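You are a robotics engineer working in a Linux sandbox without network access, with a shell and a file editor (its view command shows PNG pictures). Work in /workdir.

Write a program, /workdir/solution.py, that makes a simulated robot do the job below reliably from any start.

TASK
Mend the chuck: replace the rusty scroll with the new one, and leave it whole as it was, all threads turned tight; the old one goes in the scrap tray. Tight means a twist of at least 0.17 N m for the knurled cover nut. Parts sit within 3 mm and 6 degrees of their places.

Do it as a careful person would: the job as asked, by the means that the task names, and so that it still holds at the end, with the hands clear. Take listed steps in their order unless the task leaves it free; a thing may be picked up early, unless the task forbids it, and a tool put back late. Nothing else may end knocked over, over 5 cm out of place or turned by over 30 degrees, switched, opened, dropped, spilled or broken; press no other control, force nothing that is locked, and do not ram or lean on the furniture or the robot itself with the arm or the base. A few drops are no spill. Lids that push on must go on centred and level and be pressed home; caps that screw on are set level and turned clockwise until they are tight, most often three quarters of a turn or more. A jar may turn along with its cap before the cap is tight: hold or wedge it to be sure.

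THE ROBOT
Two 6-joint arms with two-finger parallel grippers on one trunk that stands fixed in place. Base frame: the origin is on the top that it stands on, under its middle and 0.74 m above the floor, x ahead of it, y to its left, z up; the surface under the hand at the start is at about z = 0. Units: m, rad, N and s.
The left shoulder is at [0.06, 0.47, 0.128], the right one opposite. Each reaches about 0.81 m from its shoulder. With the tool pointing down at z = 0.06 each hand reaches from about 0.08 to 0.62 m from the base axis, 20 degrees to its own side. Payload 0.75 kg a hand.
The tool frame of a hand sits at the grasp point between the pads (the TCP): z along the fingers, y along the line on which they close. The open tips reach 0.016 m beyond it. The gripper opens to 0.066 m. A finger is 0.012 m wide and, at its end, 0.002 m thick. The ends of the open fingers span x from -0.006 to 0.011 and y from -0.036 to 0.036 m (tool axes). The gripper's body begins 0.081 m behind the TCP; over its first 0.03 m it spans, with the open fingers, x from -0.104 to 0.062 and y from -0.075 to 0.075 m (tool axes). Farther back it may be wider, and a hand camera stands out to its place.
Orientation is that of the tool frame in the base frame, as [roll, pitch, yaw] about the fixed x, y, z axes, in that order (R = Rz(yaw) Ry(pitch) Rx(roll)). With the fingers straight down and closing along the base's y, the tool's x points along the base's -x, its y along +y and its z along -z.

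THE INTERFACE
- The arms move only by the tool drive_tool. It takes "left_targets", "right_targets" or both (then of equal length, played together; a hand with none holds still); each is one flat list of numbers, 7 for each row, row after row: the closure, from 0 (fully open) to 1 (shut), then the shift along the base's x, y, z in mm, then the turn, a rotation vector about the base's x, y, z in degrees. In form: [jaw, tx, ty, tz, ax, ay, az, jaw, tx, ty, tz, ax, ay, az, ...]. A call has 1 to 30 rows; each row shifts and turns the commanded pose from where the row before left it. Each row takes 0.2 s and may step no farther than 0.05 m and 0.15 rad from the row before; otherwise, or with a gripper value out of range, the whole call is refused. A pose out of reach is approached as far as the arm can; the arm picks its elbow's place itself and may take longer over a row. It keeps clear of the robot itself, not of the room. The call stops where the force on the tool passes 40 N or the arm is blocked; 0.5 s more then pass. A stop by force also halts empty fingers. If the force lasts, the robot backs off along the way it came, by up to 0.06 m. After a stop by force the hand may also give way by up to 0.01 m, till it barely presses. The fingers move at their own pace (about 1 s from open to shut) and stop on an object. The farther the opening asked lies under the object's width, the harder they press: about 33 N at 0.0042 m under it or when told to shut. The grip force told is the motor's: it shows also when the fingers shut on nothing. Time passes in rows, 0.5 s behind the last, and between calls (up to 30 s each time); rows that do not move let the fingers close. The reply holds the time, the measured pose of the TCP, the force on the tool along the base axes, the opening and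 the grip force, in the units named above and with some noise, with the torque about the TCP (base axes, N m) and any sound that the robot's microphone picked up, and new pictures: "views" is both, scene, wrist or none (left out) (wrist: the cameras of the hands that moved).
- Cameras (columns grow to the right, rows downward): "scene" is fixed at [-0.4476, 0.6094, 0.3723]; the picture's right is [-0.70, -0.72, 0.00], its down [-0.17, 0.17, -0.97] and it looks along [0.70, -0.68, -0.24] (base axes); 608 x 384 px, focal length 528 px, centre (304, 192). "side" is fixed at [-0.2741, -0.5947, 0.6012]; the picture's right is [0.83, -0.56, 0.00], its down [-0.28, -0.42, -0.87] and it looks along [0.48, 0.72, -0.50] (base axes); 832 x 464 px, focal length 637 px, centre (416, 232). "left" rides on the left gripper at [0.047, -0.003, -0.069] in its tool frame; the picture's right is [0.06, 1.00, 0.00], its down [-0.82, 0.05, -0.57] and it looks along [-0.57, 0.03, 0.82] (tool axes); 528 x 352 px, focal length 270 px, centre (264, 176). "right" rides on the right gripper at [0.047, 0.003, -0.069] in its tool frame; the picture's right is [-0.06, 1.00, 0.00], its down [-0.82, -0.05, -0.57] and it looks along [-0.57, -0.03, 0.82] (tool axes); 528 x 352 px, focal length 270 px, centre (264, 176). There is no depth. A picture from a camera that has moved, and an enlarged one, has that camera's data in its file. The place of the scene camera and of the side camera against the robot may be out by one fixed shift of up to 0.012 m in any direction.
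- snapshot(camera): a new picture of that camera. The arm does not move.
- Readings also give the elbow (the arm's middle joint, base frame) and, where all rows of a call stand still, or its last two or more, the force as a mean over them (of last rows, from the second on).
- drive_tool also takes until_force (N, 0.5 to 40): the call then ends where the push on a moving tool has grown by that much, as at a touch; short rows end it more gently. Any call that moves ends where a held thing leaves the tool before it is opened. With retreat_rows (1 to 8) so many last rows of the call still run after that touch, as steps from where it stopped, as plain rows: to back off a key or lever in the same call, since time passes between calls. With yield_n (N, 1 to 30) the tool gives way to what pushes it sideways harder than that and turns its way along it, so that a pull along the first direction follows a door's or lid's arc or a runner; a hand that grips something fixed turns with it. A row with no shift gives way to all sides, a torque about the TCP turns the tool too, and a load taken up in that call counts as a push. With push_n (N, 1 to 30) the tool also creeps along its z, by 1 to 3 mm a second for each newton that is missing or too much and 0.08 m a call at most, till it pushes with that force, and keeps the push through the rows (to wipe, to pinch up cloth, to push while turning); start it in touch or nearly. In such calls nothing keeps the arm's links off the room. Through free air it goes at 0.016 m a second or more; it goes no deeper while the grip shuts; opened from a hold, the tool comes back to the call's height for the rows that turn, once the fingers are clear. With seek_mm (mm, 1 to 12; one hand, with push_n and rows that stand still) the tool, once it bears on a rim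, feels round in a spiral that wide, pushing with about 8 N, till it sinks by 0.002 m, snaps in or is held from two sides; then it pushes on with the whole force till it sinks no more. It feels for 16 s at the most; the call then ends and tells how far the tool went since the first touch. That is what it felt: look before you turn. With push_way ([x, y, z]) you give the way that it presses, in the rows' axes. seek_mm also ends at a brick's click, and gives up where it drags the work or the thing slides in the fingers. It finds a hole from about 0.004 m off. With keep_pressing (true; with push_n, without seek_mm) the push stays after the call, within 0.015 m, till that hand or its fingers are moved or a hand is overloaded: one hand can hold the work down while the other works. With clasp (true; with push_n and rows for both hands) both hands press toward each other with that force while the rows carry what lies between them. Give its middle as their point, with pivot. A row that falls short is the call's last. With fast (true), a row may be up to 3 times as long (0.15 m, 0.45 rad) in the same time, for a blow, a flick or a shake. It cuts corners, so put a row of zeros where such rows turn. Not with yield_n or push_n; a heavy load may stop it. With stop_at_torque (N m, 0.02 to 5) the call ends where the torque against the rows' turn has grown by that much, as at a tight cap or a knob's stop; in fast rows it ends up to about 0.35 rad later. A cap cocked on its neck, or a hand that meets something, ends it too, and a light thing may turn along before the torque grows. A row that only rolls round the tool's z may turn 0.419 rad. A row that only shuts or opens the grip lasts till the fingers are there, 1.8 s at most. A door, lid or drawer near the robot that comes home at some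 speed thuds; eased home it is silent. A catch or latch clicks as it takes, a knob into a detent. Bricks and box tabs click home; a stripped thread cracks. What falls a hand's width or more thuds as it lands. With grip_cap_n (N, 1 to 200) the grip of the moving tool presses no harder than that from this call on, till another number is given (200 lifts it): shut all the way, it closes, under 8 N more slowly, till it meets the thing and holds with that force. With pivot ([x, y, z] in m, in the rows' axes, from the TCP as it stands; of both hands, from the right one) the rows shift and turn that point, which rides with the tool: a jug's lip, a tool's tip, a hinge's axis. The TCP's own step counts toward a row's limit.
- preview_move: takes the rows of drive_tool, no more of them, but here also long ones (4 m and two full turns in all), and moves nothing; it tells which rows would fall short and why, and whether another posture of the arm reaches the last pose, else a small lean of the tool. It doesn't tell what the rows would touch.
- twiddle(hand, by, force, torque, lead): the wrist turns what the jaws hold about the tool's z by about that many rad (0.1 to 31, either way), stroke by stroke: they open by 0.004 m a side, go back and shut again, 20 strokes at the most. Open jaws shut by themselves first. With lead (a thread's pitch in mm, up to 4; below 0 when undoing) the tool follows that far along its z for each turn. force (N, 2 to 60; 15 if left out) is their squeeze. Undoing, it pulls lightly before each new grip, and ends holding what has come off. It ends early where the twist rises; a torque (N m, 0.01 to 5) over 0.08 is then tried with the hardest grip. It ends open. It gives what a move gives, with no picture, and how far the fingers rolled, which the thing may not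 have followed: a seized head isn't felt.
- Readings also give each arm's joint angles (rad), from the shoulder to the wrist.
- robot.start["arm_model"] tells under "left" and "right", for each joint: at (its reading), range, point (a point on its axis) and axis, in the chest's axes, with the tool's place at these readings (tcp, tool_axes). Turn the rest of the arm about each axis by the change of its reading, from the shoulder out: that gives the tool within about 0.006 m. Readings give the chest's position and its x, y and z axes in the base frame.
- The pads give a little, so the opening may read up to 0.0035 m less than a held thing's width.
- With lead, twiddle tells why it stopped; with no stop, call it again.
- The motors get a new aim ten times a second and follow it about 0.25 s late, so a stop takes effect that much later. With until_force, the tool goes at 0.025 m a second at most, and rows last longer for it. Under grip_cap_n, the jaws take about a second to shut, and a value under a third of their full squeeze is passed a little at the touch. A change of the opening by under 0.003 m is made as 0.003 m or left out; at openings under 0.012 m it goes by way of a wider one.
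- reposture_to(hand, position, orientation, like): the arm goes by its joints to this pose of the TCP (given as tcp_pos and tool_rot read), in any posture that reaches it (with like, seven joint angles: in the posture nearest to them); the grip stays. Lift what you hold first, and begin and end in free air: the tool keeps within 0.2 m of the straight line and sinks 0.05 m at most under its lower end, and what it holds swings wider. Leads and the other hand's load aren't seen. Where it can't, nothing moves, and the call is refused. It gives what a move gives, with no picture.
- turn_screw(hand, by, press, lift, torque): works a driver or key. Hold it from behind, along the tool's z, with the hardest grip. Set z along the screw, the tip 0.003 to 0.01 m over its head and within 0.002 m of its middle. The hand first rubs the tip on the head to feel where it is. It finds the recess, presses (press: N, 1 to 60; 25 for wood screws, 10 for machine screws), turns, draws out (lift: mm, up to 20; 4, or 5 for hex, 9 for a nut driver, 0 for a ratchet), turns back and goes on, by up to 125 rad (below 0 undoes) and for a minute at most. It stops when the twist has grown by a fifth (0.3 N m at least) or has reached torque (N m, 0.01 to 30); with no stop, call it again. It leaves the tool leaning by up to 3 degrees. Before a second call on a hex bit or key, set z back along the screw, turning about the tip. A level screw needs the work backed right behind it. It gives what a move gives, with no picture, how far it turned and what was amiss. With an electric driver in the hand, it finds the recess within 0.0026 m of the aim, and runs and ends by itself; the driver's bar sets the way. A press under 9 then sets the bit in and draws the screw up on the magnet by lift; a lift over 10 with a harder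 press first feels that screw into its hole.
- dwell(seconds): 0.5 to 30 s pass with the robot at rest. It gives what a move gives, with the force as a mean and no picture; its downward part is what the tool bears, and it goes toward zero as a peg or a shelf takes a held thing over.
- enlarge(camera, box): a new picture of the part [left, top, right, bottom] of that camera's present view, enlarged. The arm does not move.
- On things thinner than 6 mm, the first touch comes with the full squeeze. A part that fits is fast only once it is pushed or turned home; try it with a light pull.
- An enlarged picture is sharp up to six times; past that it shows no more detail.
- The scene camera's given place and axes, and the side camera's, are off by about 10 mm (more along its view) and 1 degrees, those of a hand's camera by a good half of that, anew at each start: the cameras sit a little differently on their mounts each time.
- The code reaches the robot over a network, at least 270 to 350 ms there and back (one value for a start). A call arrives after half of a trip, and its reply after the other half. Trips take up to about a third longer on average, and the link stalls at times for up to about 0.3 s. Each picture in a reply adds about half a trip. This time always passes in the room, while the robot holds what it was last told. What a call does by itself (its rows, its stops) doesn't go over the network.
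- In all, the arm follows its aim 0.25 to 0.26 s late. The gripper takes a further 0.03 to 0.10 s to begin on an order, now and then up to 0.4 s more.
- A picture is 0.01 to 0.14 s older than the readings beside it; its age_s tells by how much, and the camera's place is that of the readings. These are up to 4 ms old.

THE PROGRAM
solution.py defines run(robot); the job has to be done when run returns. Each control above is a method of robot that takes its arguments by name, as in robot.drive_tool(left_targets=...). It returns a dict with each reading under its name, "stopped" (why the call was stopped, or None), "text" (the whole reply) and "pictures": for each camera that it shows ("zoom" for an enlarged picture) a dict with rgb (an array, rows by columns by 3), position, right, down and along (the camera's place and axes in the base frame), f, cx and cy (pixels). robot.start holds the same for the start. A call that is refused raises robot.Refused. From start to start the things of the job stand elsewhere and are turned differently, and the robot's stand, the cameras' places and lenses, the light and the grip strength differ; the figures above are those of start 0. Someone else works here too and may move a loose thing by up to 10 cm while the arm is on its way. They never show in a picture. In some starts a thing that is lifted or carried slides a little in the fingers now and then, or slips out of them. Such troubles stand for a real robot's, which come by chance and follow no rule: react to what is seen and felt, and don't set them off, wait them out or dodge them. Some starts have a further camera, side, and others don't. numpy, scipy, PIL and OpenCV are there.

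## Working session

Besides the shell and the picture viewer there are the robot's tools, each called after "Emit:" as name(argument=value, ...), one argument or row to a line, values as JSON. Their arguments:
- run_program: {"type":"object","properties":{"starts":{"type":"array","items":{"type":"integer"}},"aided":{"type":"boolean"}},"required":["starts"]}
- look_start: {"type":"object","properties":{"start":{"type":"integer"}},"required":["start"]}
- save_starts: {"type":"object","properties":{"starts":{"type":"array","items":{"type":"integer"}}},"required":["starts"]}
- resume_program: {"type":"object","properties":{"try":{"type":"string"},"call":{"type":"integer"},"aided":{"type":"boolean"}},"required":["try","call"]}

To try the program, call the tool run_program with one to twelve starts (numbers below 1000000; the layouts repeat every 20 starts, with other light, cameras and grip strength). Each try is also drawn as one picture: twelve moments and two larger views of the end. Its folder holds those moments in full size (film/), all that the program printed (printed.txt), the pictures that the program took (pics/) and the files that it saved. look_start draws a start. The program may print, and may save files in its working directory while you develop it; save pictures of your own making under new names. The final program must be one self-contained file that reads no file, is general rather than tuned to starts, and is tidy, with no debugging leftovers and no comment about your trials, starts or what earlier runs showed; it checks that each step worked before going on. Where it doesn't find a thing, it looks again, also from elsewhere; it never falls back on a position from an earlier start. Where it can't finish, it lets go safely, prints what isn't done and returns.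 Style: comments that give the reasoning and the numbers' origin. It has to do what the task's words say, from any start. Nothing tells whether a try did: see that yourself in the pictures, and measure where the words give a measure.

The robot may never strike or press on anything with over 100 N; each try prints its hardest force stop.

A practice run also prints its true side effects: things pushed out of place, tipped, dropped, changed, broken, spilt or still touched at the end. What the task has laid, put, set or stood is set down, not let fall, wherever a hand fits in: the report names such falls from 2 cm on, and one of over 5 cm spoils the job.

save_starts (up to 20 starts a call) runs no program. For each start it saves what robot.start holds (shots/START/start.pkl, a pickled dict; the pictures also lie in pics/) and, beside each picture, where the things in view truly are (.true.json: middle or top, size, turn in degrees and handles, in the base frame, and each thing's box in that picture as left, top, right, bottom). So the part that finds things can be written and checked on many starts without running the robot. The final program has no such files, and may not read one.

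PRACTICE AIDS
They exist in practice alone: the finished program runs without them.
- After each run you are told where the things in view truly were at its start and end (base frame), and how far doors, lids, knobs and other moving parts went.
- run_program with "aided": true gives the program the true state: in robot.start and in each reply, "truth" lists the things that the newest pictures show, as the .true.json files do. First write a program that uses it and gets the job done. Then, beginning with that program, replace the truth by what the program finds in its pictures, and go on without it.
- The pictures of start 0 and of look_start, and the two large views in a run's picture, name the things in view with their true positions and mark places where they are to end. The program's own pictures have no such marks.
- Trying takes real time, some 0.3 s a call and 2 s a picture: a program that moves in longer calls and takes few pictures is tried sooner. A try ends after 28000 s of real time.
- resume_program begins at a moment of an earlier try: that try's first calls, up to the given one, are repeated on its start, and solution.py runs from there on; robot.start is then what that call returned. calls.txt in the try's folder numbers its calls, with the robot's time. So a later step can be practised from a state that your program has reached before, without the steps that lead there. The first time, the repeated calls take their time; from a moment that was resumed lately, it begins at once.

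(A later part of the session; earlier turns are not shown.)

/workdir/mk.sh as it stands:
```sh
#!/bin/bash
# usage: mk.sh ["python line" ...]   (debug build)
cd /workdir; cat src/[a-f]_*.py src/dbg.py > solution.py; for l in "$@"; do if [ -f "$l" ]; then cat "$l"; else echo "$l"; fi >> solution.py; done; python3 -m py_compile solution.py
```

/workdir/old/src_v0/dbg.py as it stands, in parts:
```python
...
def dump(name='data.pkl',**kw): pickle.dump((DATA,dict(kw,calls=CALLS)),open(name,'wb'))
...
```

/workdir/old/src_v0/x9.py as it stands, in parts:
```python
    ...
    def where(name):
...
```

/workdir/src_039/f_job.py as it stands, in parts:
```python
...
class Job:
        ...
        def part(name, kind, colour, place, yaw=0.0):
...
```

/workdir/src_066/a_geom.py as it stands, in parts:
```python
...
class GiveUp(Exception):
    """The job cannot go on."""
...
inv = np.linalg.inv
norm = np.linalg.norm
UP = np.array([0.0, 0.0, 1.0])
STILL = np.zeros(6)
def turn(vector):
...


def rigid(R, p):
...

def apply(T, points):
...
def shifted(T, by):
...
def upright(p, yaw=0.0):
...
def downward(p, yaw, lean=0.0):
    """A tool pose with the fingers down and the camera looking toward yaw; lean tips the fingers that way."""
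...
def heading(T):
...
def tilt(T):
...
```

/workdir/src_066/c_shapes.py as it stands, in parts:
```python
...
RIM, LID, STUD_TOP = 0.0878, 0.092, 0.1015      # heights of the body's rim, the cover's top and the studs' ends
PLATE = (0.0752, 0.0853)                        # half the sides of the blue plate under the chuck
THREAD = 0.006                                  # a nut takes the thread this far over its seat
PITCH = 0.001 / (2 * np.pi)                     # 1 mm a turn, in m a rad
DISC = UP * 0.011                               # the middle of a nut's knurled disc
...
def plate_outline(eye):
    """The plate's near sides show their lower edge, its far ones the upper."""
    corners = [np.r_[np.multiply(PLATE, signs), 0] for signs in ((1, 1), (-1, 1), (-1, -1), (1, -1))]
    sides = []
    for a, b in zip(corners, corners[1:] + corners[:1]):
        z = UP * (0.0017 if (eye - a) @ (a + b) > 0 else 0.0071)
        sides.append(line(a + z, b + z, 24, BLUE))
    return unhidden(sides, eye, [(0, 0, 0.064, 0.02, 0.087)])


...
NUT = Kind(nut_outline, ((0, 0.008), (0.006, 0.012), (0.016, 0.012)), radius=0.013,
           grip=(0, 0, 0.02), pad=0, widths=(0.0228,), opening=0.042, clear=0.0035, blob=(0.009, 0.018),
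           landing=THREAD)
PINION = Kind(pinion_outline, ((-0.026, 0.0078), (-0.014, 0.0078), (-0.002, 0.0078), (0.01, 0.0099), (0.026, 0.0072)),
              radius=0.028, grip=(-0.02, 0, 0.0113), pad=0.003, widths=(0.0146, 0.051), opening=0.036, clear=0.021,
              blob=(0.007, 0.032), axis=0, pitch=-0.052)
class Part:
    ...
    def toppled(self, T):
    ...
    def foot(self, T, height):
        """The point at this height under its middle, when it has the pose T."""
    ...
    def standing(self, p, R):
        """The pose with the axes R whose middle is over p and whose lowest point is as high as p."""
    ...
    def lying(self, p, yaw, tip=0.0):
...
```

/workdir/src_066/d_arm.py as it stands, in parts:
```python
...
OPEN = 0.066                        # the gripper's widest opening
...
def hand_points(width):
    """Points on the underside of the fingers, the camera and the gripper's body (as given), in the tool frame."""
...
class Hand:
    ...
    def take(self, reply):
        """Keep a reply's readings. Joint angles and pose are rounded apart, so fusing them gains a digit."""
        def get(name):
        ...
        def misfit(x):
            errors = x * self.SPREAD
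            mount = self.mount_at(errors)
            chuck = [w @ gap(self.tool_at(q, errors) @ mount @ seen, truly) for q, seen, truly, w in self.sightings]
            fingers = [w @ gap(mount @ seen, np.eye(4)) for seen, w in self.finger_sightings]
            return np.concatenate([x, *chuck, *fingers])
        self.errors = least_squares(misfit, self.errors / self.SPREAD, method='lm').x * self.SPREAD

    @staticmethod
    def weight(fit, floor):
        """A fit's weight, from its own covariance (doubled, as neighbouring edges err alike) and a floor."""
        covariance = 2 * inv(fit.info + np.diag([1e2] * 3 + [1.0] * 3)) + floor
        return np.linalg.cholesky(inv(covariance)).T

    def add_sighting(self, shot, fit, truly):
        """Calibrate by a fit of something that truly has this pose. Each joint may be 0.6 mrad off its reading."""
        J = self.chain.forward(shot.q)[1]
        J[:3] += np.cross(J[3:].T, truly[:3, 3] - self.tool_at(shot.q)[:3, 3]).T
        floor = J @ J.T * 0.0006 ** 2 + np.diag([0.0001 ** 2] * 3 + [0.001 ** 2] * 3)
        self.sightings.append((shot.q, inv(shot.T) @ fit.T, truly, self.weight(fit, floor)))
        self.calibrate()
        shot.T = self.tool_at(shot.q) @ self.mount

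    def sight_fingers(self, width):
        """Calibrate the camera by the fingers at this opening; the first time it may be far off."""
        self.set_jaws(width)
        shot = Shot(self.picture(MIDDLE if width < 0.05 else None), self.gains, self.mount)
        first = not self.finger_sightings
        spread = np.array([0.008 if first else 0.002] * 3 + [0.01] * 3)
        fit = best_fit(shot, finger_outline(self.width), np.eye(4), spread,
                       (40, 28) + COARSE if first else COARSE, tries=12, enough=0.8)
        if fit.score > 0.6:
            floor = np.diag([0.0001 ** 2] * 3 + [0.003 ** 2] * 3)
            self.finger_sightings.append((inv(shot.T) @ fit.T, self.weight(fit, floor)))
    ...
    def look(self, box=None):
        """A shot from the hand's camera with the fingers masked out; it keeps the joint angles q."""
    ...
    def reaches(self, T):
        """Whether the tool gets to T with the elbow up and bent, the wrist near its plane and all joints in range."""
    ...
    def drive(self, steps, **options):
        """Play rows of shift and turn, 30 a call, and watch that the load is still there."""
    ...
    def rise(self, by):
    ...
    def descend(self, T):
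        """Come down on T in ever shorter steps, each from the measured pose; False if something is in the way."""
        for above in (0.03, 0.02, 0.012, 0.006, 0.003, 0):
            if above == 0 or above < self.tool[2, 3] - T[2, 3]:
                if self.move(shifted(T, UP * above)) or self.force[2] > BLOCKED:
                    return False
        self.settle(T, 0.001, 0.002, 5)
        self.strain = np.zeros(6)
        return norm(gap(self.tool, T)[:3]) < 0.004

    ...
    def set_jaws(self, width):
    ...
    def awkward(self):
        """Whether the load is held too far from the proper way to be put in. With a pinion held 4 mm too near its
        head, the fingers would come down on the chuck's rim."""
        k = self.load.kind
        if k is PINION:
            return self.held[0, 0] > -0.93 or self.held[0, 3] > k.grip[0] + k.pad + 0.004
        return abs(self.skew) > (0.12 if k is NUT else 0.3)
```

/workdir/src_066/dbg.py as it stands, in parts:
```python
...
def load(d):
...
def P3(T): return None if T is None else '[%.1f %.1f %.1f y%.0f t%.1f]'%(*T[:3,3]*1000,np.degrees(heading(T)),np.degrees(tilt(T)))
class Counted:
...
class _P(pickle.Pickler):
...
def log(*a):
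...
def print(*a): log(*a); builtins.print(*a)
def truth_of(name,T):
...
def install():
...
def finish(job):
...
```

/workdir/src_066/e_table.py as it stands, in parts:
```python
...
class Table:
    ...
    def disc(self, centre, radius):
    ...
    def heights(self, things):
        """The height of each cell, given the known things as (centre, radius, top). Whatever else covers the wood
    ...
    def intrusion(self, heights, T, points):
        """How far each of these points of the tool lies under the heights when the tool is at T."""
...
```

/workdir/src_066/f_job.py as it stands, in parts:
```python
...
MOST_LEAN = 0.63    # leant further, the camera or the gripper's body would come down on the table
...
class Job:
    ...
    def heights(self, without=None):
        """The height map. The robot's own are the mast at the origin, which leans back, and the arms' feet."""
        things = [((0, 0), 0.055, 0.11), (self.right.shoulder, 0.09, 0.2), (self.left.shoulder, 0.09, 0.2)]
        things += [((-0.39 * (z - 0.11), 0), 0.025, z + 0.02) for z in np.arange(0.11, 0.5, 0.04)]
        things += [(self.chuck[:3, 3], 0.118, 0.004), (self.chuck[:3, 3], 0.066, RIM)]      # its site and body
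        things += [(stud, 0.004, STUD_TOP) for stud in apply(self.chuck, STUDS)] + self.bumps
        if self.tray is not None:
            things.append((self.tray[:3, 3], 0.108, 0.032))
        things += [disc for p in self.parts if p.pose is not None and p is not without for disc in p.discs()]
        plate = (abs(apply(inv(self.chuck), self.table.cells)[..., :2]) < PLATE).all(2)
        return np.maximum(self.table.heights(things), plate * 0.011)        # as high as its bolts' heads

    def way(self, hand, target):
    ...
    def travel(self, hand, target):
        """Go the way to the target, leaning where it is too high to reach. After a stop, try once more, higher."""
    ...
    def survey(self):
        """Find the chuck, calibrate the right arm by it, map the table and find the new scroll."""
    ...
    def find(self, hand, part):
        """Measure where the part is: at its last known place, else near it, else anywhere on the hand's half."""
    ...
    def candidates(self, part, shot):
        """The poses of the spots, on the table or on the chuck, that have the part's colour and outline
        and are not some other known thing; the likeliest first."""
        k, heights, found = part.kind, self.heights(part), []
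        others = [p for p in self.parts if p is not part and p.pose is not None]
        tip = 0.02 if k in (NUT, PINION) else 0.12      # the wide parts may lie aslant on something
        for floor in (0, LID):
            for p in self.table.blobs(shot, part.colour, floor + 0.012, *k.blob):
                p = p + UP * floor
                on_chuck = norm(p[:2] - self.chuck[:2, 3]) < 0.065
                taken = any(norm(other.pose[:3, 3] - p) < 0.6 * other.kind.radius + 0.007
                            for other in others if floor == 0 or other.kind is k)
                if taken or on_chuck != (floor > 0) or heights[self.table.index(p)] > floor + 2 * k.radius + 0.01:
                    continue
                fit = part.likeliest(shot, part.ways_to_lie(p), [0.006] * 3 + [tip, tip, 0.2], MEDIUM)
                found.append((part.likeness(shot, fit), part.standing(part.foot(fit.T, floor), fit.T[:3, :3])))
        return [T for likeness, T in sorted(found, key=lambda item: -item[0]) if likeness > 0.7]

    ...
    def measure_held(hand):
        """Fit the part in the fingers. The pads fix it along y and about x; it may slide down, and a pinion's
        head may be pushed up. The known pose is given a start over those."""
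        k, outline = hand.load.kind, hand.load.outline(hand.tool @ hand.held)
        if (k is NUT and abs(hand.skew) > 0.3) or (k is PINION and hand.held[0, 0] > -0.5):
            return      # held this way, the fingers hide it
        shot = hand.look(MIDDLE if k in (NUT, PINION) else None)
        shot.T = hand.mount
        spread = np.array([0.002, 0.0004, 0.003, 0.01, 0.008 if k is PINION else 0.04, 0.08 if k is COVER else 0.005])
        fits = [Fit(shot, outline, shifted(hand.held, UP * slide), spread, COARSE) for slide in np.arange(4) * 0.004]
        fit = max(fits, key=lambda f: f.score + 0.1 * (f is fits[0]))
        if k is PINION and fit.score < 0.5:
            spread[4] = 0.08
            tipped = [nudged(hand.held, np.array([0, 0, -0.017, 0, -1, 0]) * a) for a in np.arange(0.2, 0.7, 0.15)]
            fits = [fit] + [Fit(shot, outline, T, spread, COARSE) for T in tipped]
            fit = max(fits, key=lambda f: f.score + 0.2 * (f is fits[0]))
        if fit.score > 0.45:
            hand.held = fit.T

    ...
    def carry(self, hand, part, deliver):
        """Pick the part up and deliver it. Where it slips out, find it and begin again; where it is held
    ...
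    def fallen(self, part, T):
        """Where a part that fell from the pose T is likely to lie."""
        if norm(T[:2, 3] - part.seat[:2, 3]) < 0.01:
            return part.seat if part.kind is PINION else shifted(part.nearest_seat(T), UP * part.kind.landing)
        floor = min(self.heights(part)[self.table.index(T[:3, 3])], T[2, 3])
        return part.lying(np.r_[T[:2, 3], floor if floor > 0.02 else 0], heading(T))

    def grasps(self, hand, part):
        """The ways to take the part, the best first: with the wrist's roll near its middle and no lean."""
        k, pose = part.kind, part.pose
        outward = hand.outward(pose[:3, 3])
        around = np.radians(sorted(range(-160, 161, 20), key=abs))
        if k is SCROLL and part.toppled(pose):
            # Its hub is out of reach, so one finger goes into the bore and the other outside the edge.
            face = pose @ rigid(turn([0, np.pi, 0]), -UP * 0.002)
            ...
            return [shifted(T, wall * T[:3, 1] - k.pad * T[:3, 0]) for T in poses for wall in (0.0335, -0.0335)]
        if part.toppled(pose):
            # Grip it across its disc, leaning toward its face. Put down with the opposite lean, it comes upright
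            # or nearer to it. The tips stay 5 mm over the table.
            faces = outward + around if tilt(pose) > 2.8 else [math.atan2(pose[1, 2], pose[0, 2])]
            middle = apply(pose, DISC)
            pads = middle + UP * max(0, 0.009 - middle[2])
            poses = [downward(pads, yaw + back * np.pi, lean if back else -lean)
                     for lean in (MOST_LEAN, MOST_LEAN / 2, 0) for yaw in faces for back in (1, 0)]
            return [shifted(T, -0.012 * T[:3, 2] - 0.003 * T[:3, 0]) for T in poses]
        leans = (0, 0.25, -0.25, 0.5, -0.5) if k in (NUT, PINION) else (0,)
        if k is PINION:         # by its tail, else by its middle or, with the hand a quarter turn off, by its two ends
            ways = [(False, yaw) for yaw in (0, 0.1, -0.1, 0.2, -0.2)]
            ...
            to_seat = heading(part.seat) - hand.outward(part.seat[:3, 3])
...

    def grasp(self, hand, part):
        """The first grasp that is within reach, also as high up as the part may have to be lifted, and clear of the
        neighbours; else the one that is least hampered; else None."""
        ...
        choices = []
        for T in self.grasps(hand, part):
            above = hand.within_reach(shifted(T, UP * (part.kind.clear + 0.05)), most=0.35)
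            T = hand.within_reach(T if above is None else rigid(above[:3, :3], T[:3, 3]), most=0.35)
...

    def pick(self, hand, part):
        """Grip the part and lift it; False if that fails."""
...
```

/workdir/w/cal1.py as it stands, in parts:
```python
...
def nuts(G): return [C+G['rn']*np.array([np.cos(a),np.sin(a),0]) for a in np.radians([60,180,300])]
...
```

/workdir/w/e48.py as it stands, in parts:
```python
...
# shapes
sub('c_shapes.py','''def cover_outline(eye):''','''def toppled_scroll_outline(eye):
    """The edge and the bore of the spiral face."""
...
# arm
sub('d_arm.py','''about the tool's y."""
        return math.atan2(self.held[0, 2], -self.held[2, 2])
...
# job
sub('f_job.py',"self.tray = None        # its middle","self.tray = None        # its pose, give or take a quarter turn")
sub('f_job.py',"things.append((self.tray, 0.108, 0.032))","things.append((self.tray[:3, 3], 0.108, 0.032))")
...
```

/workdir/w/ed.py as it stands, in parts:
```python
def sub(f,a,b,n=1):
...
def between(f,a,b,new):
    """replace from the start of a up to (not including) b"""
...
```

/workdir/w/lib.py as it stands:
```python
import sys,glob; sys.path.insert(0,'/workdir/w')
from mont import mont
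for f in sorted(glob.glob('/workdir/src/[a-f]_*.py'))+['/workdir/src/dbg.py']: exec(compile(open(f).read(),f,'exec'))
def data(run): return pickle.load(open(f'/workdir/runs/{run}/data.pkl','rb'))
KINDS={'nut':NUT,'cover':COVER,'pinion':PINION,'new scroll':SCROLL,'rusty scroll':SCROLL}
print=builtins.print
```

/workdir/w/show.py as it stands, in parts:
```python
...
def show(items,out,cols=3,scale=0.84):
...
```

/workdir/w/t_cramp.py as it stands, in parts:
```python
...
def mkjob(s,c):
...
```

```bash
cd /workdir && python3 - <<'EOF'
import cv2,numpy as np,glob
fs=[sorted(glob.glob('runs/067_start1021/film/*'))[i] for i in (4,8,9,11)]
ims=[cv2.resize(cv2.imread(f)[20:340,170:470],None,fx=2,fy=2,interpolation=cv2.INTER_CUBIC) for f in fs]
cv2.imwrite('w/show.png',np.vstack([np.hstack(ims[:2]),np.hstack(ims[2:])]))
EOF
```

```text
(no output)
```

View /workdir/w/show.png

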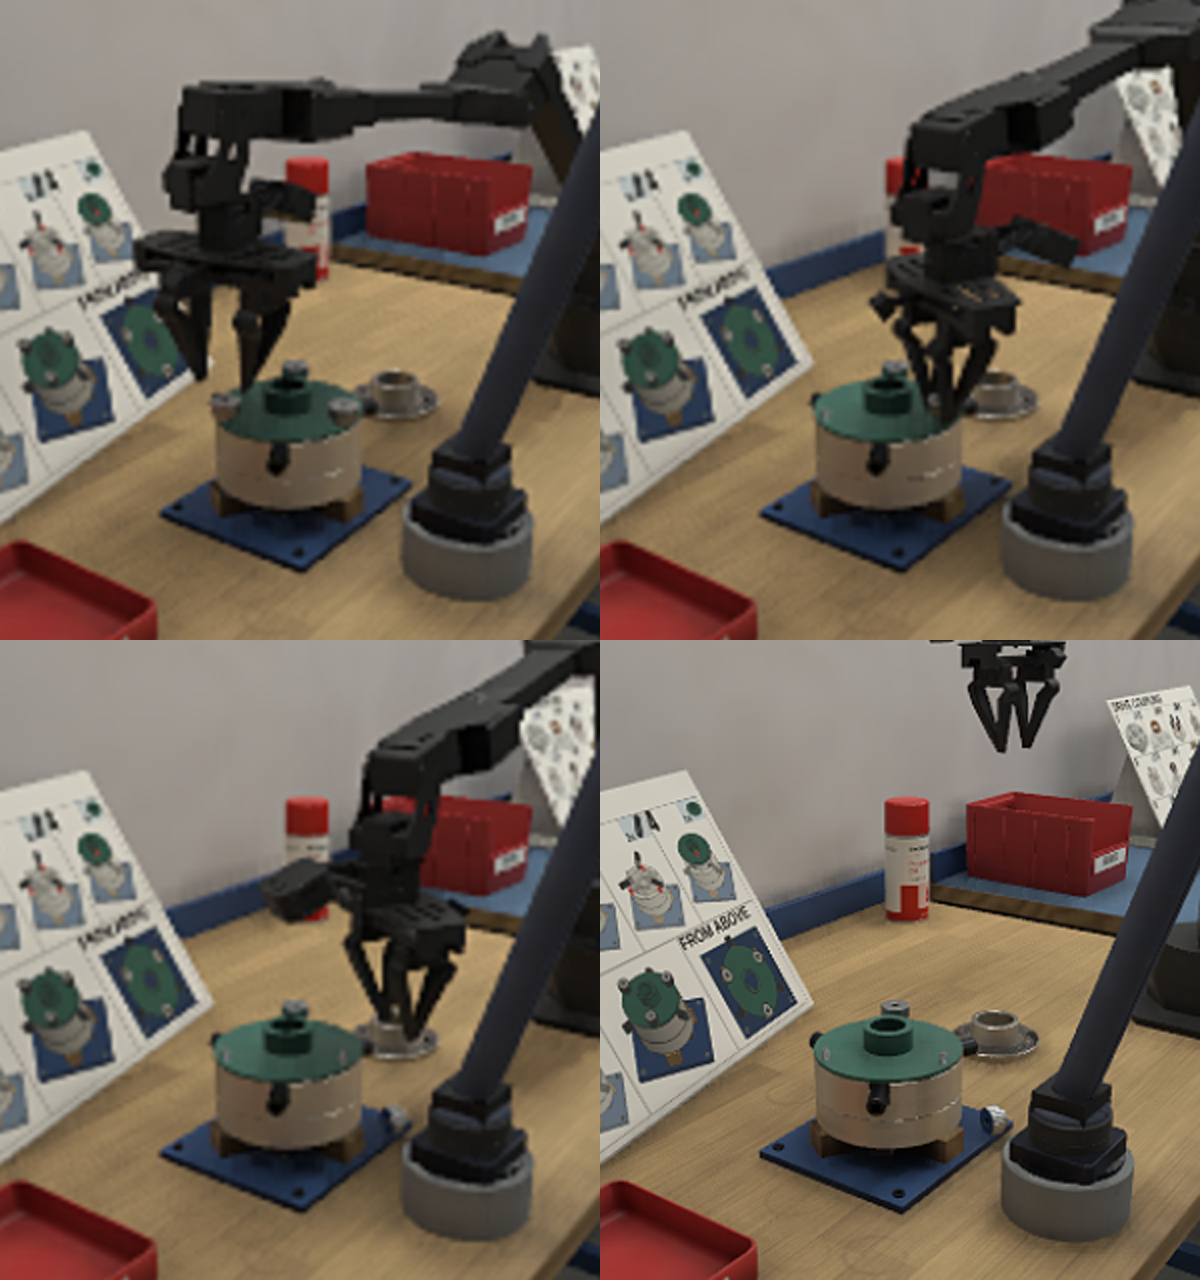

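```bash
cd /workdir && cat > w/t_cramp4.py <<'EOF'
exec(open('/workdir/w/t_cramp.py').read().split("if __name__")[0])
from multiprocessing import Pool
M=MOST_LEAN; h=np.pi/2
def fam(pose,offs,leans,sides):
    face=math.atan2(pose[1,2],pose[0,2]); middle=apply(pose,DISC); pads=middle+UP*max(0,0.009-middle[2])
    P=[downward(pads,face+o+back*np.pi,lean if back else -lean)@rigid(turn([s,0,0]),[0,0,0]) for s in sides for o in offs for lean in leans for back in (1,0)]
    return [shifted(T,-0.012*T[:3,2]-0.003*T[:3,0]) for T in P]
L5=(M,M/2,0,-M/2,-M); L7=np.linspace(M,-M,7); A=np.radians(range(0,180,15))
def cross(w):
    P=hand_points(w); return P[~((P[:,2]<-0.08)&(abs(P[:,0])>0.036)&(abs(P[:,1])>0.03))]
F={'15deg L5':(A,L5,(0,),hand_points(0.042)),'+w36':(A,L5,(0,),hand_points(0.036)),'+side':(A,L5,(0,.2,-.2),hand_points(0.042)),'+side+w36':(A,L5,(0,.2,-.2),hand_points(0.036)),'+side+cross':(A,L5,(0,.2,-.2),cross(0.042)),'+side+cross+w36':(A,L5,(0,.2,-.2),cross(0.036)),'cross+w36':(A,L5,(0,),cross(0.036))}
def one(a):
    s,c=a; j=mkjob(s,c); n=j.nuts[1]; hand=j.right
    full=ndimage.maximum_filter(j.heights(n),3)
    res={k:[] for k in F}; bad={k:[] for k in F}
    for x in np.arange(-0.095,0.1,0.009):
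      for y in np.arange(-0.105,0.02,0.009):
        if np.hypot(x,y)<0.077: continue
        z=0.007 if abs(x)<0.075 and abs(y)<0.085 else 0
        pose=n.lying(np.array([c[0]+x,c[1]+y,z]),x*3000+y*1000,np.pi/2)
        for k,(o,l,sd,pts) in F.items():
            best=9
            for T in fam(pose,o,l,sd):
                cs=(j.table.intrusion(full,T,pts)-0.002).clip(0).sum()
                if cs<best and cs<0.012 and hand.reaches(T): best=cs
                if best==0: break
            res[k].append(best)
            if best>0.01: bad[k].append((round(x*1000),round(y*1000)))
    return s,c,{k:(round(np.mean(np.array(v)==0),2),round(np.mean(np.array(v)<0.01),2)) for k,v in res.items()},bad['+side+w36'],bad['+side+cross+w36']
if __name__=='__main__':
    for r in Pool(2).map(one,[(1021,(0.17,0)),(1032,(0.12,-0.1))]):
        print(r[0],r[1]); [print('  ',k,*v) for k,v in r[2].items()]; print(r[3]); print(r[4])
EOF
time timeout 300 python3 w/t_cramp4.py
```

```text
1021 (0.17, 0)
   15deg L5 0.63 0.76
   +w36 0.62 0.74
   +side 0.75 0.79
   +side+w36 0.76 0.8
   +side+cross 0.78 0.81
   +side+cross+w36 0.8 0.82
   cross+w36 0.67 0.79
[(-95, -51), (-95, -42), (-95, -33), (-95, -24), (-95, -15), (-95, -6), (-95, 3), (-95, 12), (-86, -51), (-86, -33), (-86, -24), (-86, -15), (-86, -6), (-86, 3), (-86, 12), (-77, -60), (-77, -51), (-77, -42), (-77, -33), (-77, -24), (-77, -15), (-77, -6), (-77, 3), (-77, 12), (-68, -51), (-68, -42), (-59, -60), (-59, -51), (-50, -60), (-23, -78), (-14, -78), (76, -24), (76, -15)]
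[(-95, -33), (-95, -24), (-95, -15), (-95, -6), (-95, 3), (-95, 12), (-86, -33), (-86, -24), (-86, -15), (-86, -6), (-86, 3), (-86, 12), (-77, -51), (-77, -42), (-77, -33), (-77, -24), (-77, -15), (-77, -6), (-77, 3), (-77, 12), (-68, -51), (-68, -42), (-59, -60), (-59, -51), (-50, -60), (-23, -78), (-14, -78), (76, -24), (76, -15)]
1032 (0.12, -0.1)
   15deg L5 0.81 0.91
   +w36 0.79 0.9
   +side 0.92 0.96
   +side+w36 0.91 0.94
   +side+cross 0.95 0.96
   +side+cross+w36 0.95 0.95
   cross+w36 0.85 0.94
[(-77, 3), (-77, 12), (-59, -51), (-50, -60), (-23, -78), (-14, -78), (76, -24), (76, -15), (85, -15), (85, 12)]
[(-77, 3), (-77, 12), (-59, -51), (-50, -60), (-23, -78), (-14, -78), (76, -24), (76, -15)]
real	0m46.858s
user	1m30.164s
sys	0m0.228s
```

```bash
cd /workdir && python3 - <<'EOF'
exec(open('w/ed.py').read())
sub('c_shapes.py','''PLATE = (0.0752, 0.0853)                        # half the sides of the blue plate under the chuck
''','''PLATE, PLATE_TOP = (0.0752, 0.0853), 0.0071     # half the sides of the blue plate under the chuck, and its height
''')
sub('c_shapes.py','else 0.0071)','else PLATE_TOP)')
sub('c_shapes.py','widths=(0.0228,), opening=0.042, clear=0.0035, blob=(0.009, 0.018),\n           landing=THREAD)','widths=(0.0228, 0.015), opening=0.042, clear=0.0035, blob=(0.009, 0.018),\n           landing=THREAD)')
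sub('d_arm.py','for above in (0.03, 0.02, 0.012, 0.006, 0.003, 0):','for above in (*np.arange(0.15, 0.045, -0.01), 0.03, 0.02, 0.012, 0.006, 0.003, 0):')
sub('d_arm.py','''        return abs(self.skew) > (0.12 if k is NUT else 0.3)''','''        return abs(self.skew) > (0.12 if k is NUT else 0.3) or (k is NUT and abs(self.held[1, 2]) > 0.15)''')
sub('f_job.py','''        plate = (abs(apply(inv(self.chuck), self.table.cells)[..., :2]) < PLATE).all(2)
        return np.maximum(self.table.heights(things), plate * 0.011)        # as high as its bolts' heads
''','''        plate = self.on_plate(self.table.cells) * 0.011         # as high as its bolts' heads
        return np.maximum(self.table.heights(things), plate)

    def on_plate(self, points):
        return (abs(apply(inv(self.chuck), points)[..., :2]) < PLATE).all(-1)
''')
sub('f_job.py','''        """The poses of the spots, on the table or on the chuck, that have the part's colour and outline
        and are not some other known thing; the likeliest first."""''','''        """The poses of the spots, on the table, the plate or the chuck, that have the part's colour and outline
        and are not some other known thing; the likeliest first."""''')
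sub('f_job.py','''                p = p + UP * floor
''','''                p = p + UP * max(floor, PLATE_TOP * self.on_plate(p))
''')
sub('f_job.py','part.standing(part.foot(fit.T, floor), fit.T[:3, :3])','part.standing(part.foot(fit.T, p[2]), fit.T[:3, :3])')
sub('f_job.py','floor if floor > 0.02 else 0], heading(T))','floor if floor > 0.02 else PLATE_TOP * self.on_plate(T[:3, 3])], heading(T))')
sub('f_job.py','if (k is NUT and abs(hand.skew) > 0.3) or','if (k is NUT and hand.held[2, 2] > -0.955) or')
between('f_job.py','''        if part.toppled(pose):
            # Grip it across its disc''','''        if k is PINION:         # by its tail''','''        if part.toppled(pose):
            # Grip it across its disc, leaning toward its face. Put down with the opposite lean, it comes upright
            # or nearer to it.
            faces = outward + around if tilt(pose) > 2.8 else [math.atan2(pose[1, 2], pose[0, 2])]
            return [self.pinch(pose, yaw + back * np.pi, lean if back else -lean)
                    for lean in (MOST_LEAN, MOST_LEAN / 2, 0) for yaw in faces for back in (1, 0)]
        leans = (0, 0.25, -0.25, 0.5, -0.5) if k in (NUT, PINION) else (0,)
''')
sub('f_job.py','''    def grasp(self, hand, part):
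''','''    @staticmethod
    def pinch(pose, yaw, lean, sideways=0.0):
        """A grasp on the middle of a nut, whichever way that lies. The tips stay 5 mm over the table."""
        middle = apply(pose, DISC)
        T = downward(middle + UP * max(0, 0.009 - middle[2]), yaw, lean) @ rigid(turn([sideways, 0, 0]), [0, 0, 0])
        return shifted(T, -0.012 * T[:3, 2] - 0.003 * T[:3, 0])

    def last_resorts(self, part):
        """For a nut that lies hard by the chuck, any grasp will do that gets it out: askew, by its faces, or leant
        sideways as far as the lower tip stays off the ground."""
        face = math.atan2(part.pose[1, 2], part.pose[0, 2])
        yaws = face + np.radians(sorted(range(-90, 90, 15), key=abs))
        leans = sorted(np.linspace(-MOST_LEAN, MOST_LEAN, 9), key=abs)
        for sideways, yaw, lean, back in itertools.product((0, 0.2, -0.2), yaws, leans, (0, np.pi)):
            yield self.pinch(part.pose, yaw + back, lean, sideways)

    def grasp(self, hand, part):
''')
sub('f_job.py','''        for T in self.grasps(hand, part):
''','''        for T in itertools.chain(self.grasps(hand, part), self.last_resorts(part) if part.kind is NUT else []):
''')
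EOF
cat > w/x_plate.py <<'EOF'
def run(robot):
    global _log
    _log=open('log.txt','w'); install(); robot=Counted(robot); t0=time.time()
    s=1021 if robot.start['left_tcp_pos'] and robot.start['right_tcp_pos'][1]>-0.13 else 1032
    s=CASE
    now=robot.start; robot.start=pickle.load(open(f'/workdir/shots/{s}/start.pkl','rb')); job=Job(robot)
    for h in (job.right,job.left): h.take(now)
    try:
        job.right.set_jaws(OPEN); job.right.rise(0.05)
        job.survey()
        a,b=job.nuts[:2]; c=job.chuck[:3,3]; off=c-np.array({1021:(0.17,0,0),1032:(0.12,-0.1,0)}[s])
        a.pose=a.lying(np.array({1021:(0.298,-0.089,0),1032:(0.177,-0.243,0)}[s])+off,0)
        b.pose,b.has_fallen=job.fallen(b,upright(c+[-0.058,-0.085,0.11])),True
        job.table.bare|=job.table.disc(b.pose[:3,3],0.03)&~job.on_plate(job.table.cells)
        _P(open('cp_3.pkl','wb')).dump((robot.n,3,job)); log('== recover, call',robot.n,'off',off)
        job.carry(job.right,b,job.park); log('== parked')
        job.find(job.right,b); print('DONE %.0fs real, %.0f cpu'%(time.time()-t0,time.process_time()))
    except GiveUp as e: print('GIVEUP',e)
    except Exception: print('CRASH',traceback.format_exc()[-700:])
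    finish(job)
_grasp=Job.grasp
def grasp(self,hand,part):
    t=time.process_time(); T=_grasp(self,hand,part); STATE['g']=STATE.get('g',0)+1
    if STATE['g']>LIMIT: raise KeyError('debug limit')
    if T is not None and part.kind is NUT and not part.at_seat:
        H=ndimage.maximum_filter(self.heights(part),3); i=self.table.intrusion(H,T,hand_points(0.042))
        log('  grasp',P3(T),'z',T[:3,2].round(2),'y.axis %.2f'%(T[:3,1]@part.pose[:3,2]),'cost %.0f'%((i-0.002).clip(0).sum()*1000),np.where(i>0.002)[0],'%.1fs'%(time.process_time()-t))
    return T
Job.grasp=grasp
LIMIT=22
EOF
./mk.sh w/x_plate.py "CASE=1021"; awk 'length>120' src/[a-f]_*.py; python3 - <<'EOF'
exec(open('/workdir/w/t_cramp.py').read().split("if __name__")[0])
for s,c,p,y in ((1021,(0.17,0),(0.098,-0.057,0.007),55),(1032,(0.12,-0.1),(0.054,-0.175,0.009),-85)):
    j=mkjob(s,c); n=j.nuts[1]
    for d in ((0,0),(0.002,0),(0,0.002),(-0.002,0),(0,-0.002)):
        n.pose=n.lying(np.array(p)+[*d,0],rad(y),np.pi/2); t=time.time(); T=j.grasp(j.right,n)
        H=ndimage.maximum_filter(j.heights(n),3); i=j.table.intrusion(H,T,hand_points(0.042))
        print(s,d,P3(T),T[:3,2].round(2),round(T[:3,1]@n.pose[:3,2],2),round((i-0.002).clip(0).sum()*1000),np.where(i>0.002)[0],round(time.time()-t,1))
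EOF
```

```text
1021 (0, 0) [94.7 -61.2 29.9 y25 t165.5] [ 0.06  0.25 -0.97] -0.46 0 [] 2.9
1021 (0.002, 0) [101.5 -59.2 30.9 y-170 t165.5] [ 0.12  0.22 -0.97] 0.67 17 [ 5 75] 6.1
1021 (0, 0.002) [94.7 -59.2 29.9 y25 t165.5] [ 0.06  0.25 -0.97] -0.46 0 [] 2.1
1021 (-0.002, 0) [92.7 -61.2 29.9 y25 t165.5] [ 0.06  0.25 -0.97] -0.46 0 [] 2.6
1021 (0, -0.002) [94.7 -63.2 29.9 y25 t165.5] [ 0.06  0.25 -0.97] -0.46 0 [] 2.5
1032 (0, 0) [51.2 -181.0 31.2 y65 t162.0] [ 0.13  0.28 -0.95] 0.5 0 [] 1.2
1032 (0.002, 0) [53.2 -181.0 31.2 y65 t162.0] [ 0.13  0.28 -0.95] 0.5 0 [] 1.0
1032 (0, 0.002) [50.9 -176.7 32.2 y50 t171.0] [ 0.1   0.12 -0.99] 0.71 0 [] 1.3
1032 (-0.002, 0) [49.2 -181.0 31.2 y65 t162.0] [ 0.13  0.28 -0.95] 0.5 0 [] 1.2
1032 (0, -0.002) [52.0 -181.4 32.2 y65 t171.0] [ 0.07  0.14 -0.99] 0.5 0 [] 1.2
```

```bash
cd /workdir && sed -i '/s=1021 if robot.start/d' w/x_plate.py && ./mk.sh w/x_plate.py "CASE=1021" && echo ok
```

```text
ok
```

Emit:
resume_program(
  try="067_start1021",
  call=281,
  aided=true,
)

```text
start 1021: the program ran to its end; ended at 778 s after 121 calls; force stops 0; side effects: none; picture: runs/069_start1021/film.png
truly, at the start (base frame, m): new scroll middle [0.203, -0.231, 0.016], turned -36.0 degrees; green back cover middle [0.17, 0.0, 0.1], turned -90.0 degrees; bevel pinion middle [0.226, 0.0, 0.077], turned 89.0 degrees; bevel pinion middle [0.142, 0.049, 0.077], turned -150.0 degrees; bevel pinion middle [0.142, -0.049, 0.077], turned 151.0 degrees; knurled cover nut middle [0.198, -0.048, 0.1], turned -90.0 degrees; knurled cover nut middle [0.198, 0.048, 0.1], turned -90.0 degrees; knurled cover nut middle [0.114, 0.0, 0.1], turned -90.0 degrees; scrap top [0.2, 0.28, 0.004], turned -90.0 degrees; leaflet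 middle [0.476, 0.022, 0.133], turned -77.0 degrees; scrap tray middle [0.2, 0.28, 0.016], turned -90.0 degrees
truly, at the end (base frame, m): new scroll middle [0.203, -0.231, 0.016], turned -36.0 degrees; green back cover middle [0.17, 0.0, 0.1], turned -90.0 degrees; bevel pinion middle [0.226, 0.0, 0.077], turned 89.0 degrees; bevel pinion middle [0.142, 0.049, 0.077], turned -150.0 degrees; bevel pinion middle [0.142, -0.049, 0.077], turned 151.0 degrees; knurled cover nut middle [0.198, -0.048, 0.1], turned -90.0 degrees; knurled cover nut middle [0.298, -0.089, 0.008], turned -129.0 degrees; knurled cover nut middle [0.097, -0.135, 0.012], turned -27.0 degrees; scrap top [0.2, 0.28, 0.004], turned -90.0 degrees; scrap tray middle [0.2, 0.28, 0.016], turned -90.0 degrees; box of nitrile gloves middle [0.53, 0.48, 0.033], turned -85.0 degrees; leaflet middle [0.476, 0.022, 0.133], turned -77.0 degrees
DONE 231s real, 59 cpu
```

```bash
cd /workdir; cut -c1-200 runs/069_start1021/log.txt | grep -v "add_sighting\|sight_fingers"; ./mk.sh w/x_plate.py "CASE=1032"
```

```text
  513 #5  balance right [1.07 1.14 1.18]
  529 #15  sight_chuck FAIL pic2 s0.92/78
  537 #20  sight_chuck FAIL nofit
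  544 #22  sight_chuck FAIL nofit
  549 #24  sight_chuck FAIL pic5 s0.80/121
  558 #27  sight_chuck FAIL nofit
  588 #40  inspect new scroll ok pic12 s0.80/166 [203.4 -230.5 0.1 y-0 t0.2] true [ 203 -231   16] y-36 t0 d[-0.   0.8 -0.4]
  588 #40  == recover, call 40 off [-0.0025 -0.0004  0.    ]
  588 #40      grasp [109.2 -87.8 26.8 y-97 t165.7] z [ 0.03  0.25 -0.97] y.axis 0.00 cost 0 [] 0.2s
  596 #44      grasp [101.9 -44.8 31.0 y-149 t165.5] z [ 0.03  0.25 -0.97] y.axis -0.94 cost 68 [ 6 10] 5.1s
  611 #48      grasp [97.3 -57.6 30.1 y28 t165.5] z [ 0.04  0.25 -0.97] y.axis -0.47 cost 59 [ 2 15] 4.5s
  632 #53   inspect second nut ok pic15 s0.65/161 [93.0 -64.3 19.5 y63 t86.9] true [ 98 -57  20] y-28 t90 d[-16.4  21.1  12.4]
  632 #53     grasp [102.1 -56.3 31.9 y-165 t168.5] z [-0.05  0.19 -0.98] y.axis 0.70 cost 45 [3 5] 6.6s
  664 #65   descend FAIL e[-9.   4.1  9.1  1.3 -0.1  1.4] F[-13.2  -8.8  20.8]
  664 #65  pick FAIL w0.0417 g0
  667 #67      grasp [95.6 -59.2 31.3 y30 t165.5] z [ 0.03  0.25 -0.97] y.axis -0.47 cost 57 [2] 5.2s
  687 #73   inspect second nut ok pic16 s0.74/149 [93.5 -63.8 22.4 y64 t86.5] true [ 98 -56  20] y-28 t90 d[0.4 0.4 2.9]
  687 #73     grasp [94.6 -57.8 34.2 y18 t165.5] z [ 0.09  0.24 -0.97] y.axis -0.68 cost 10 [34] 5.4s
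  717 #92    measure_held pic16 s0.74/149 rel [-4.8  0.   8.5] 45.3 [90.4 -56.3 46.2 y67 t86.3] true [ 98 -56  20] y-28 t90
  717 #92  free_spot [83.4 -137.6 9.9 y2 t74.8]
  721 #93   measure_held pic16 s0.74/149 rel [-4.8  0.   8.5] 45.3 [81.6 -132.9 40.7 y4 t74.2] true [ 98 -56  20] y-28 t90
  733 #104   touch e[-0.1  1.2  3.7] F[-1.9 -0.5 10.4]
  740 #109   release strain [ 1.  6.  0. -0. -4. 13.] relax [0.4 0.3 0.1] open [-0.4 -1.3 -0.6]
  740 #109  == parked
  740 #109     grasp [83.7 -136.1 20.0 y-134 t180.0] z [ 0.  0. -1.] y.axis 0.00 cost 0 [] 0.1s
  750 #113     grasp [89.0 -134.9 23.0 y-179 t143.9] z [ 0.59  0.01 -0.81] y.axis 0.00 cost 0 [] 0.1s
  760 #117     grasp [96.9 -137.4 21.7 y62 t171.0] z [ 0.07  0.14 -0.99] y.axis -0.00 cost 0 [] 0.2s
  778 #121  inspect second nut ok pic19 s0.72/155 [92.0 -143.4 11.2 y65 t88.9] true [  97 -135   12] y-27 t90 d[ 8.3 -7.3 11.2]
  778 #121  DONE 231s real, 59 cpu
```

Emit:
resume_program(
  try="067_start1032",
  call=262,
  aided=true,
)

```text
start 1032: the program ran to its end; ended at 661 s after 89 calls; force stops 0; side effects: none; picture: runs/070_start1032/film.png
truly, at the start (base frame, m): new scroll middle [0.16, -0.34, 0.016], turned 170.0 degrees; green back cover middle [0.12, -0.1, 0.1], turned -90.0 degrees; bevel pinion middle [0.176, -0.1, 0.077], turned 89.0 degrees; bevel pinion middle [0.092, -0.051, 0.077], turned -150.0 degrees; bevel pinion middle [0.092, -0.149, 0.077], turned 151.0 degrees; knurled cover nut middle [0.148, -0.148, 0.1], turned -90.0 degrees; knurled cover nut middle [0.148, -0.052, 0.1], turned -90.0 degrees; knurled cover nut middle [0.065, -0.1, 0.1], turned -90.0 degrees; scrap top [0.15, 0.18, 0.004], turned -90.0 degrees; leaflet middle [0.351,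 -0.187, 0.133], turned -95.0 degrees; box of nitrile gloves middle [0.48, 0.38, 0.033], turned -85.0 degrees; lid middle [0.5, -0.66, 0.153], turned -90.0 degrees
truly, at the end (base frame, m): new scroll middle [0.16, -0.34, 0.016], turned 170.0 degrees; green back cover middle [0.12, -0.1, 0.1], turned -90.0 degrees; bevel pinion middle [0.176, -0.1, 0.077], turned 89.0 degrees; bevel pinion middle [0.092, -0.051, 0.077], turned -150.0 degrees; bevel pinion middle [0.092, -0.148, 0.077], turned -34.0 degrees; knurled cover nut middle [0.148, -0.148, 0.1], turned -90.0 degrees; knurled cover nut middle [0.177, -0.243, 0.008], turned 65.0 degrees; knurled cover nut middle [0.036, -0.238, 0.011], turned 42.0 degrees; scrap top [0.15, 0.18, 0.004], turned -90.0 degrees; leaflet middle [0.351, -0.187, 0.133], turned -95.0 degrees; box of nitrile gloves middle [0.48, 0.38, 0.033], turned -85.0 degrees; scrap tray middle [0.15, 0.18, 0.016], turned -90.0 degrees
DONE 165s real, 21 cpu
```

```bash
cd /workdir; cut -c1-200 runs/070_start1032/log.txt | grep -v "add_sighting\|sight_fingers\|sight_chuck"; python3 w/show.py 069_start1021:13,14,15,16,17,18,19 070_start1032:13,14,15,16,17
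```

```text
  495 #5  balance right [1.33 1.36 1.33]
  569 #40  inspect new scroll ok pic12 s0.91/160 [153.1 -336.7 -0.6 y-0 t0.5] true [ 160 -340   16] y170 t0 d[ 0.7 -0.2 -0.9]
  569 #40  == recover, call 40 off [-0.0155  0.0011 -0.    ]
  569 #40      grasp [45.7 -186.3 26.8 y-107 t165.7] z [ 0.07  0.24 -0.97] y.axis 0.00 cost 0 [] 0.2s
  578 #44      grasp [42.3 -185.4 32.7 y75 t162.0] z [ 0.08  0.3  -0.95] y.axis 0.50 cost 0 [] 0.9s
  591 #48      grasp [43.6 -184.0 31.8 y68 t171.0] z [ 0.06  0.15 -0.99] y.axis 0.22 cost 0 [] 0.6s
  599 #52   inspect second nut ok pic15 s0.68/160 [43.3 -166.0 18.8 y-76 t89.0] true [  56 -174   20] y12 t90 d[-3.2 17.9 11.7]
  599 #52     grasp [47.4 -174.1 30.9 y-122 t180.0] z [ 0.  0. -1.] y.axis -0.71 cost 0 [] 1.3s
  627 #69    measure_held pic15 s0.68/160 rel [-4.3  0.  11.3] 44.5 [52.5 -172.8 39.6 y-83 t88.7] true [  56 -174   20] y12 t90
  627 #69  free_spot [23.0 -236.4 8.3 y-25 t65.0]
  633 #70   measure_held pic15 s0.68/160 rel [-4.3  0.  11.3] 44.5 [18.8 -233.2 35.8 y-26 t66.0] true [  56 -174   20] y12 t90
  641 #78   touch e[ 0.3  0.7 -1.7] F[-2.   1.5  9. ]
  648 #83   release strain [ -1.   0.   5.   0. -10.   2.] relax [0.1 0.1 0.1] open [ 0.1  0.8 -0.4]
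  648 #83  == parked
  648 #83     grasp [23.5 -235.6 20.0 y-81 t180.0] z [ 0.  0. -1.] y.axis 0.00 cost 0 [] 0.1s
  653 #86     grasp [25.3 -240.8 25.9 y28 t180.0] z [ 0.  0. -1.] y.axis -0.00 cost 0 [] 0.1s
  661 #89  inspect second nut ok pic17 s0.75/135 [19.8 -242.2 7.3 y26 t57.3] true [  36 -238   11] y42 t57 d[-3.7 -6.6  7.3]
  661 #89  DONE 165s real, 21 cpu
```

View /workdir/w/show.png

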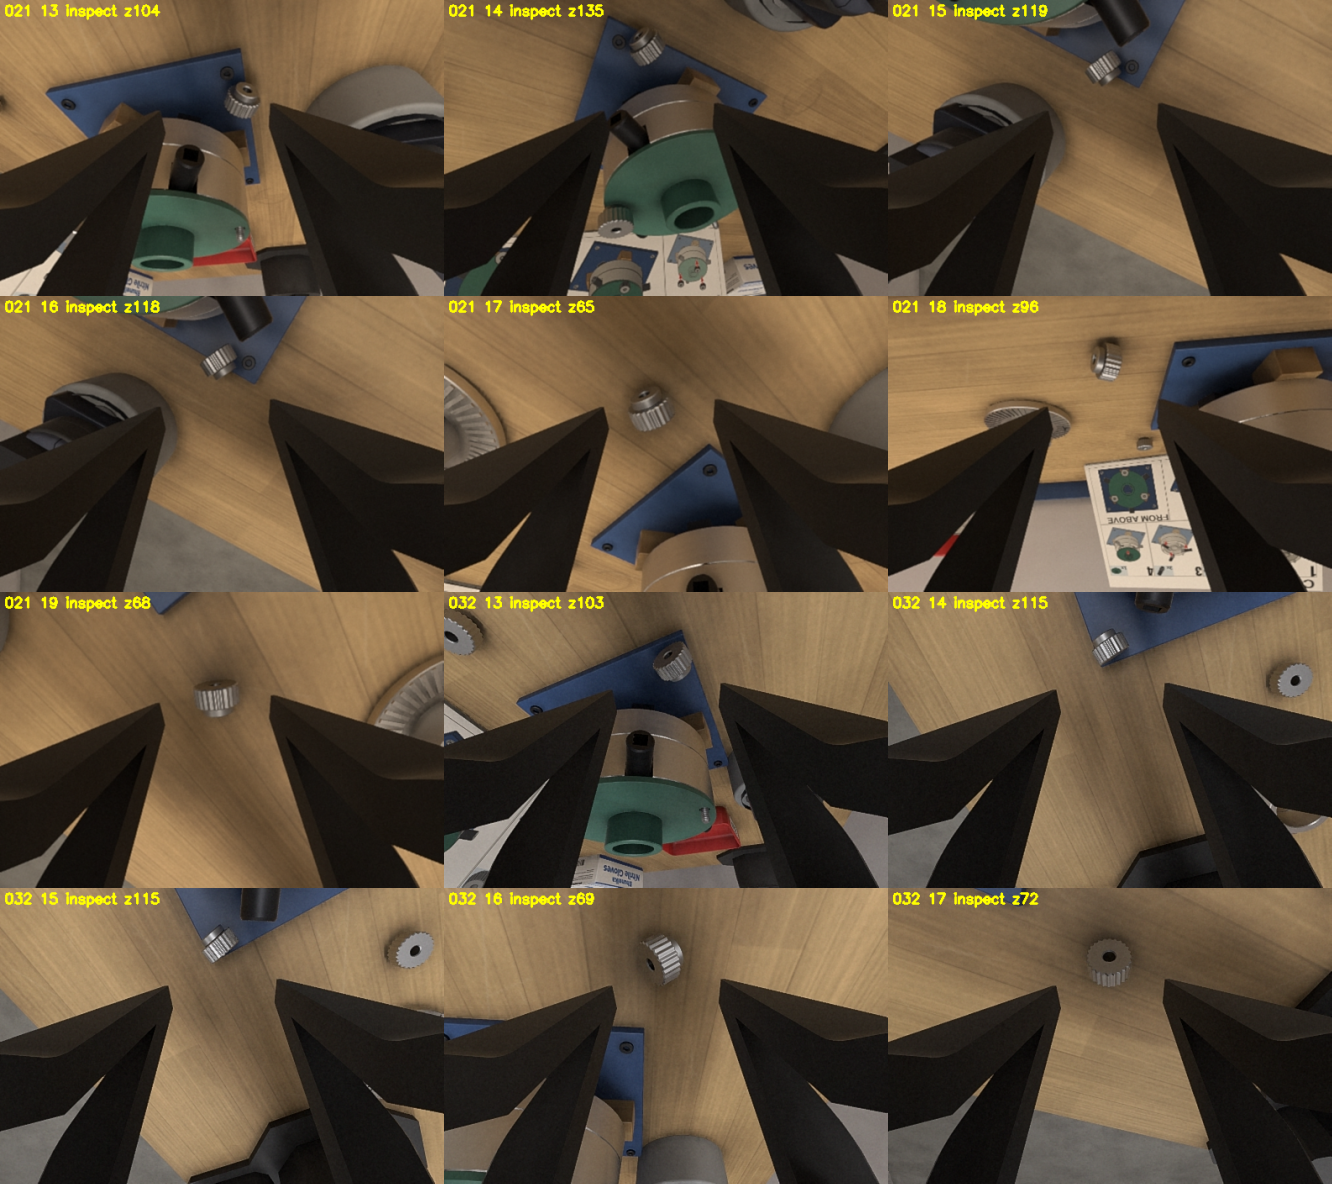

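```bash
cd /workdir && cat > w/x_plate2.py <<'EOF'
exec(open('/workdir/w/x_plate.py').read().split('_grasp=Job.grasp')[0]) if False else None
_grasp=Job.grasp
def grasp(self,hand,part):
    t=time.process_time(); T=_grasp(self,hand,part); STATE['g']=STATE.get('g',0)+1
    if STATE['g']>45 or time.time()-STATE['t0']>780: raise GiveUp('debug limit')
    if T is not None and part.kind is NUT and not part.at_seat:
        H=ndimage.maximum_filter(self.heights(part),3); i=self.table.intrusion(H,T,hand_points(0.042))
        log('  grasp',P3(T),'z',T[:3,2].round(2),'y.axis %.2f'%(T[:3,1]@part.pose[:3,2]),'cost %.0f'%((i-0.002).clip(0).sum()*1000),np.where(i>0.002)[0],'%.1fs'%(time.process_time()-t))
    return T
Job.grasp=grasp
def run(robot):
    global _log
    _log=open('log.txt','w'); install(); robot=Counted(robot); t0=STATE['t0']=time.time(); job=Job(robot); hand=job.right
    rng=np.random.default_rng(int(abs(sum(robot.start['right_joint angles'])*1e4+robot.start['pictures']['right']['rgb'].mean()*1e3)))
    try:
        job.survey(); b=job.nuts[1]; c=job.chuck[:3,3]
        job.pick(hand,b); H=ndimage.maximum_filter(job.heights(b),3)
        for _ in range(3000):
            d=np.array([rng.uniform(-0.07,0.07),rng.uniform(-0.08,-0.03),0])
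            if norm(d)<0.08: continue
            T=downward([0,0,0],rng.uniform(-np.pi,np.pi),rng.choice([-0.7,0.7])); T=shifted(T,c+d+UP*rng.uniform(0.028,0.045)-apply(T@hand.held,DISC))
            if job.table.intrusion(H,T,hand.points).max()<0 and hand.reaches(T) and hand.reaches(shifted(T,UP*0.08)): break
        log('== INJECT drop at',(d*1000).round(),P3(T))
        job.travel(hand,shifted(T,UP*0.03)); hand.descend(T)
        def drop(hand,part):
            hand.closure=0.35; hand.drive([STILL]*4)
        X=[drop]
        job.carry(hand,b,lambda h,p:X.pop()(h,p) if X else True) if hand.load and not hand.awkward else log('NOT HELD')
        hand.look(); print('DONE',truth_of('nut',hand.tool),'%.0fs real, %.0f cpu'%(time.time()-t0,time.process_time()))
    except GiveUp as e: print('GIVEUP',e)
    except Exception: print('CRASH',traceback.format_exc()[-700:])
    finish(job)
EOF
sed -i 1d w/x_plate2.py; ./mk.sh w/x_plate2.py
```

```text
(no output)
```

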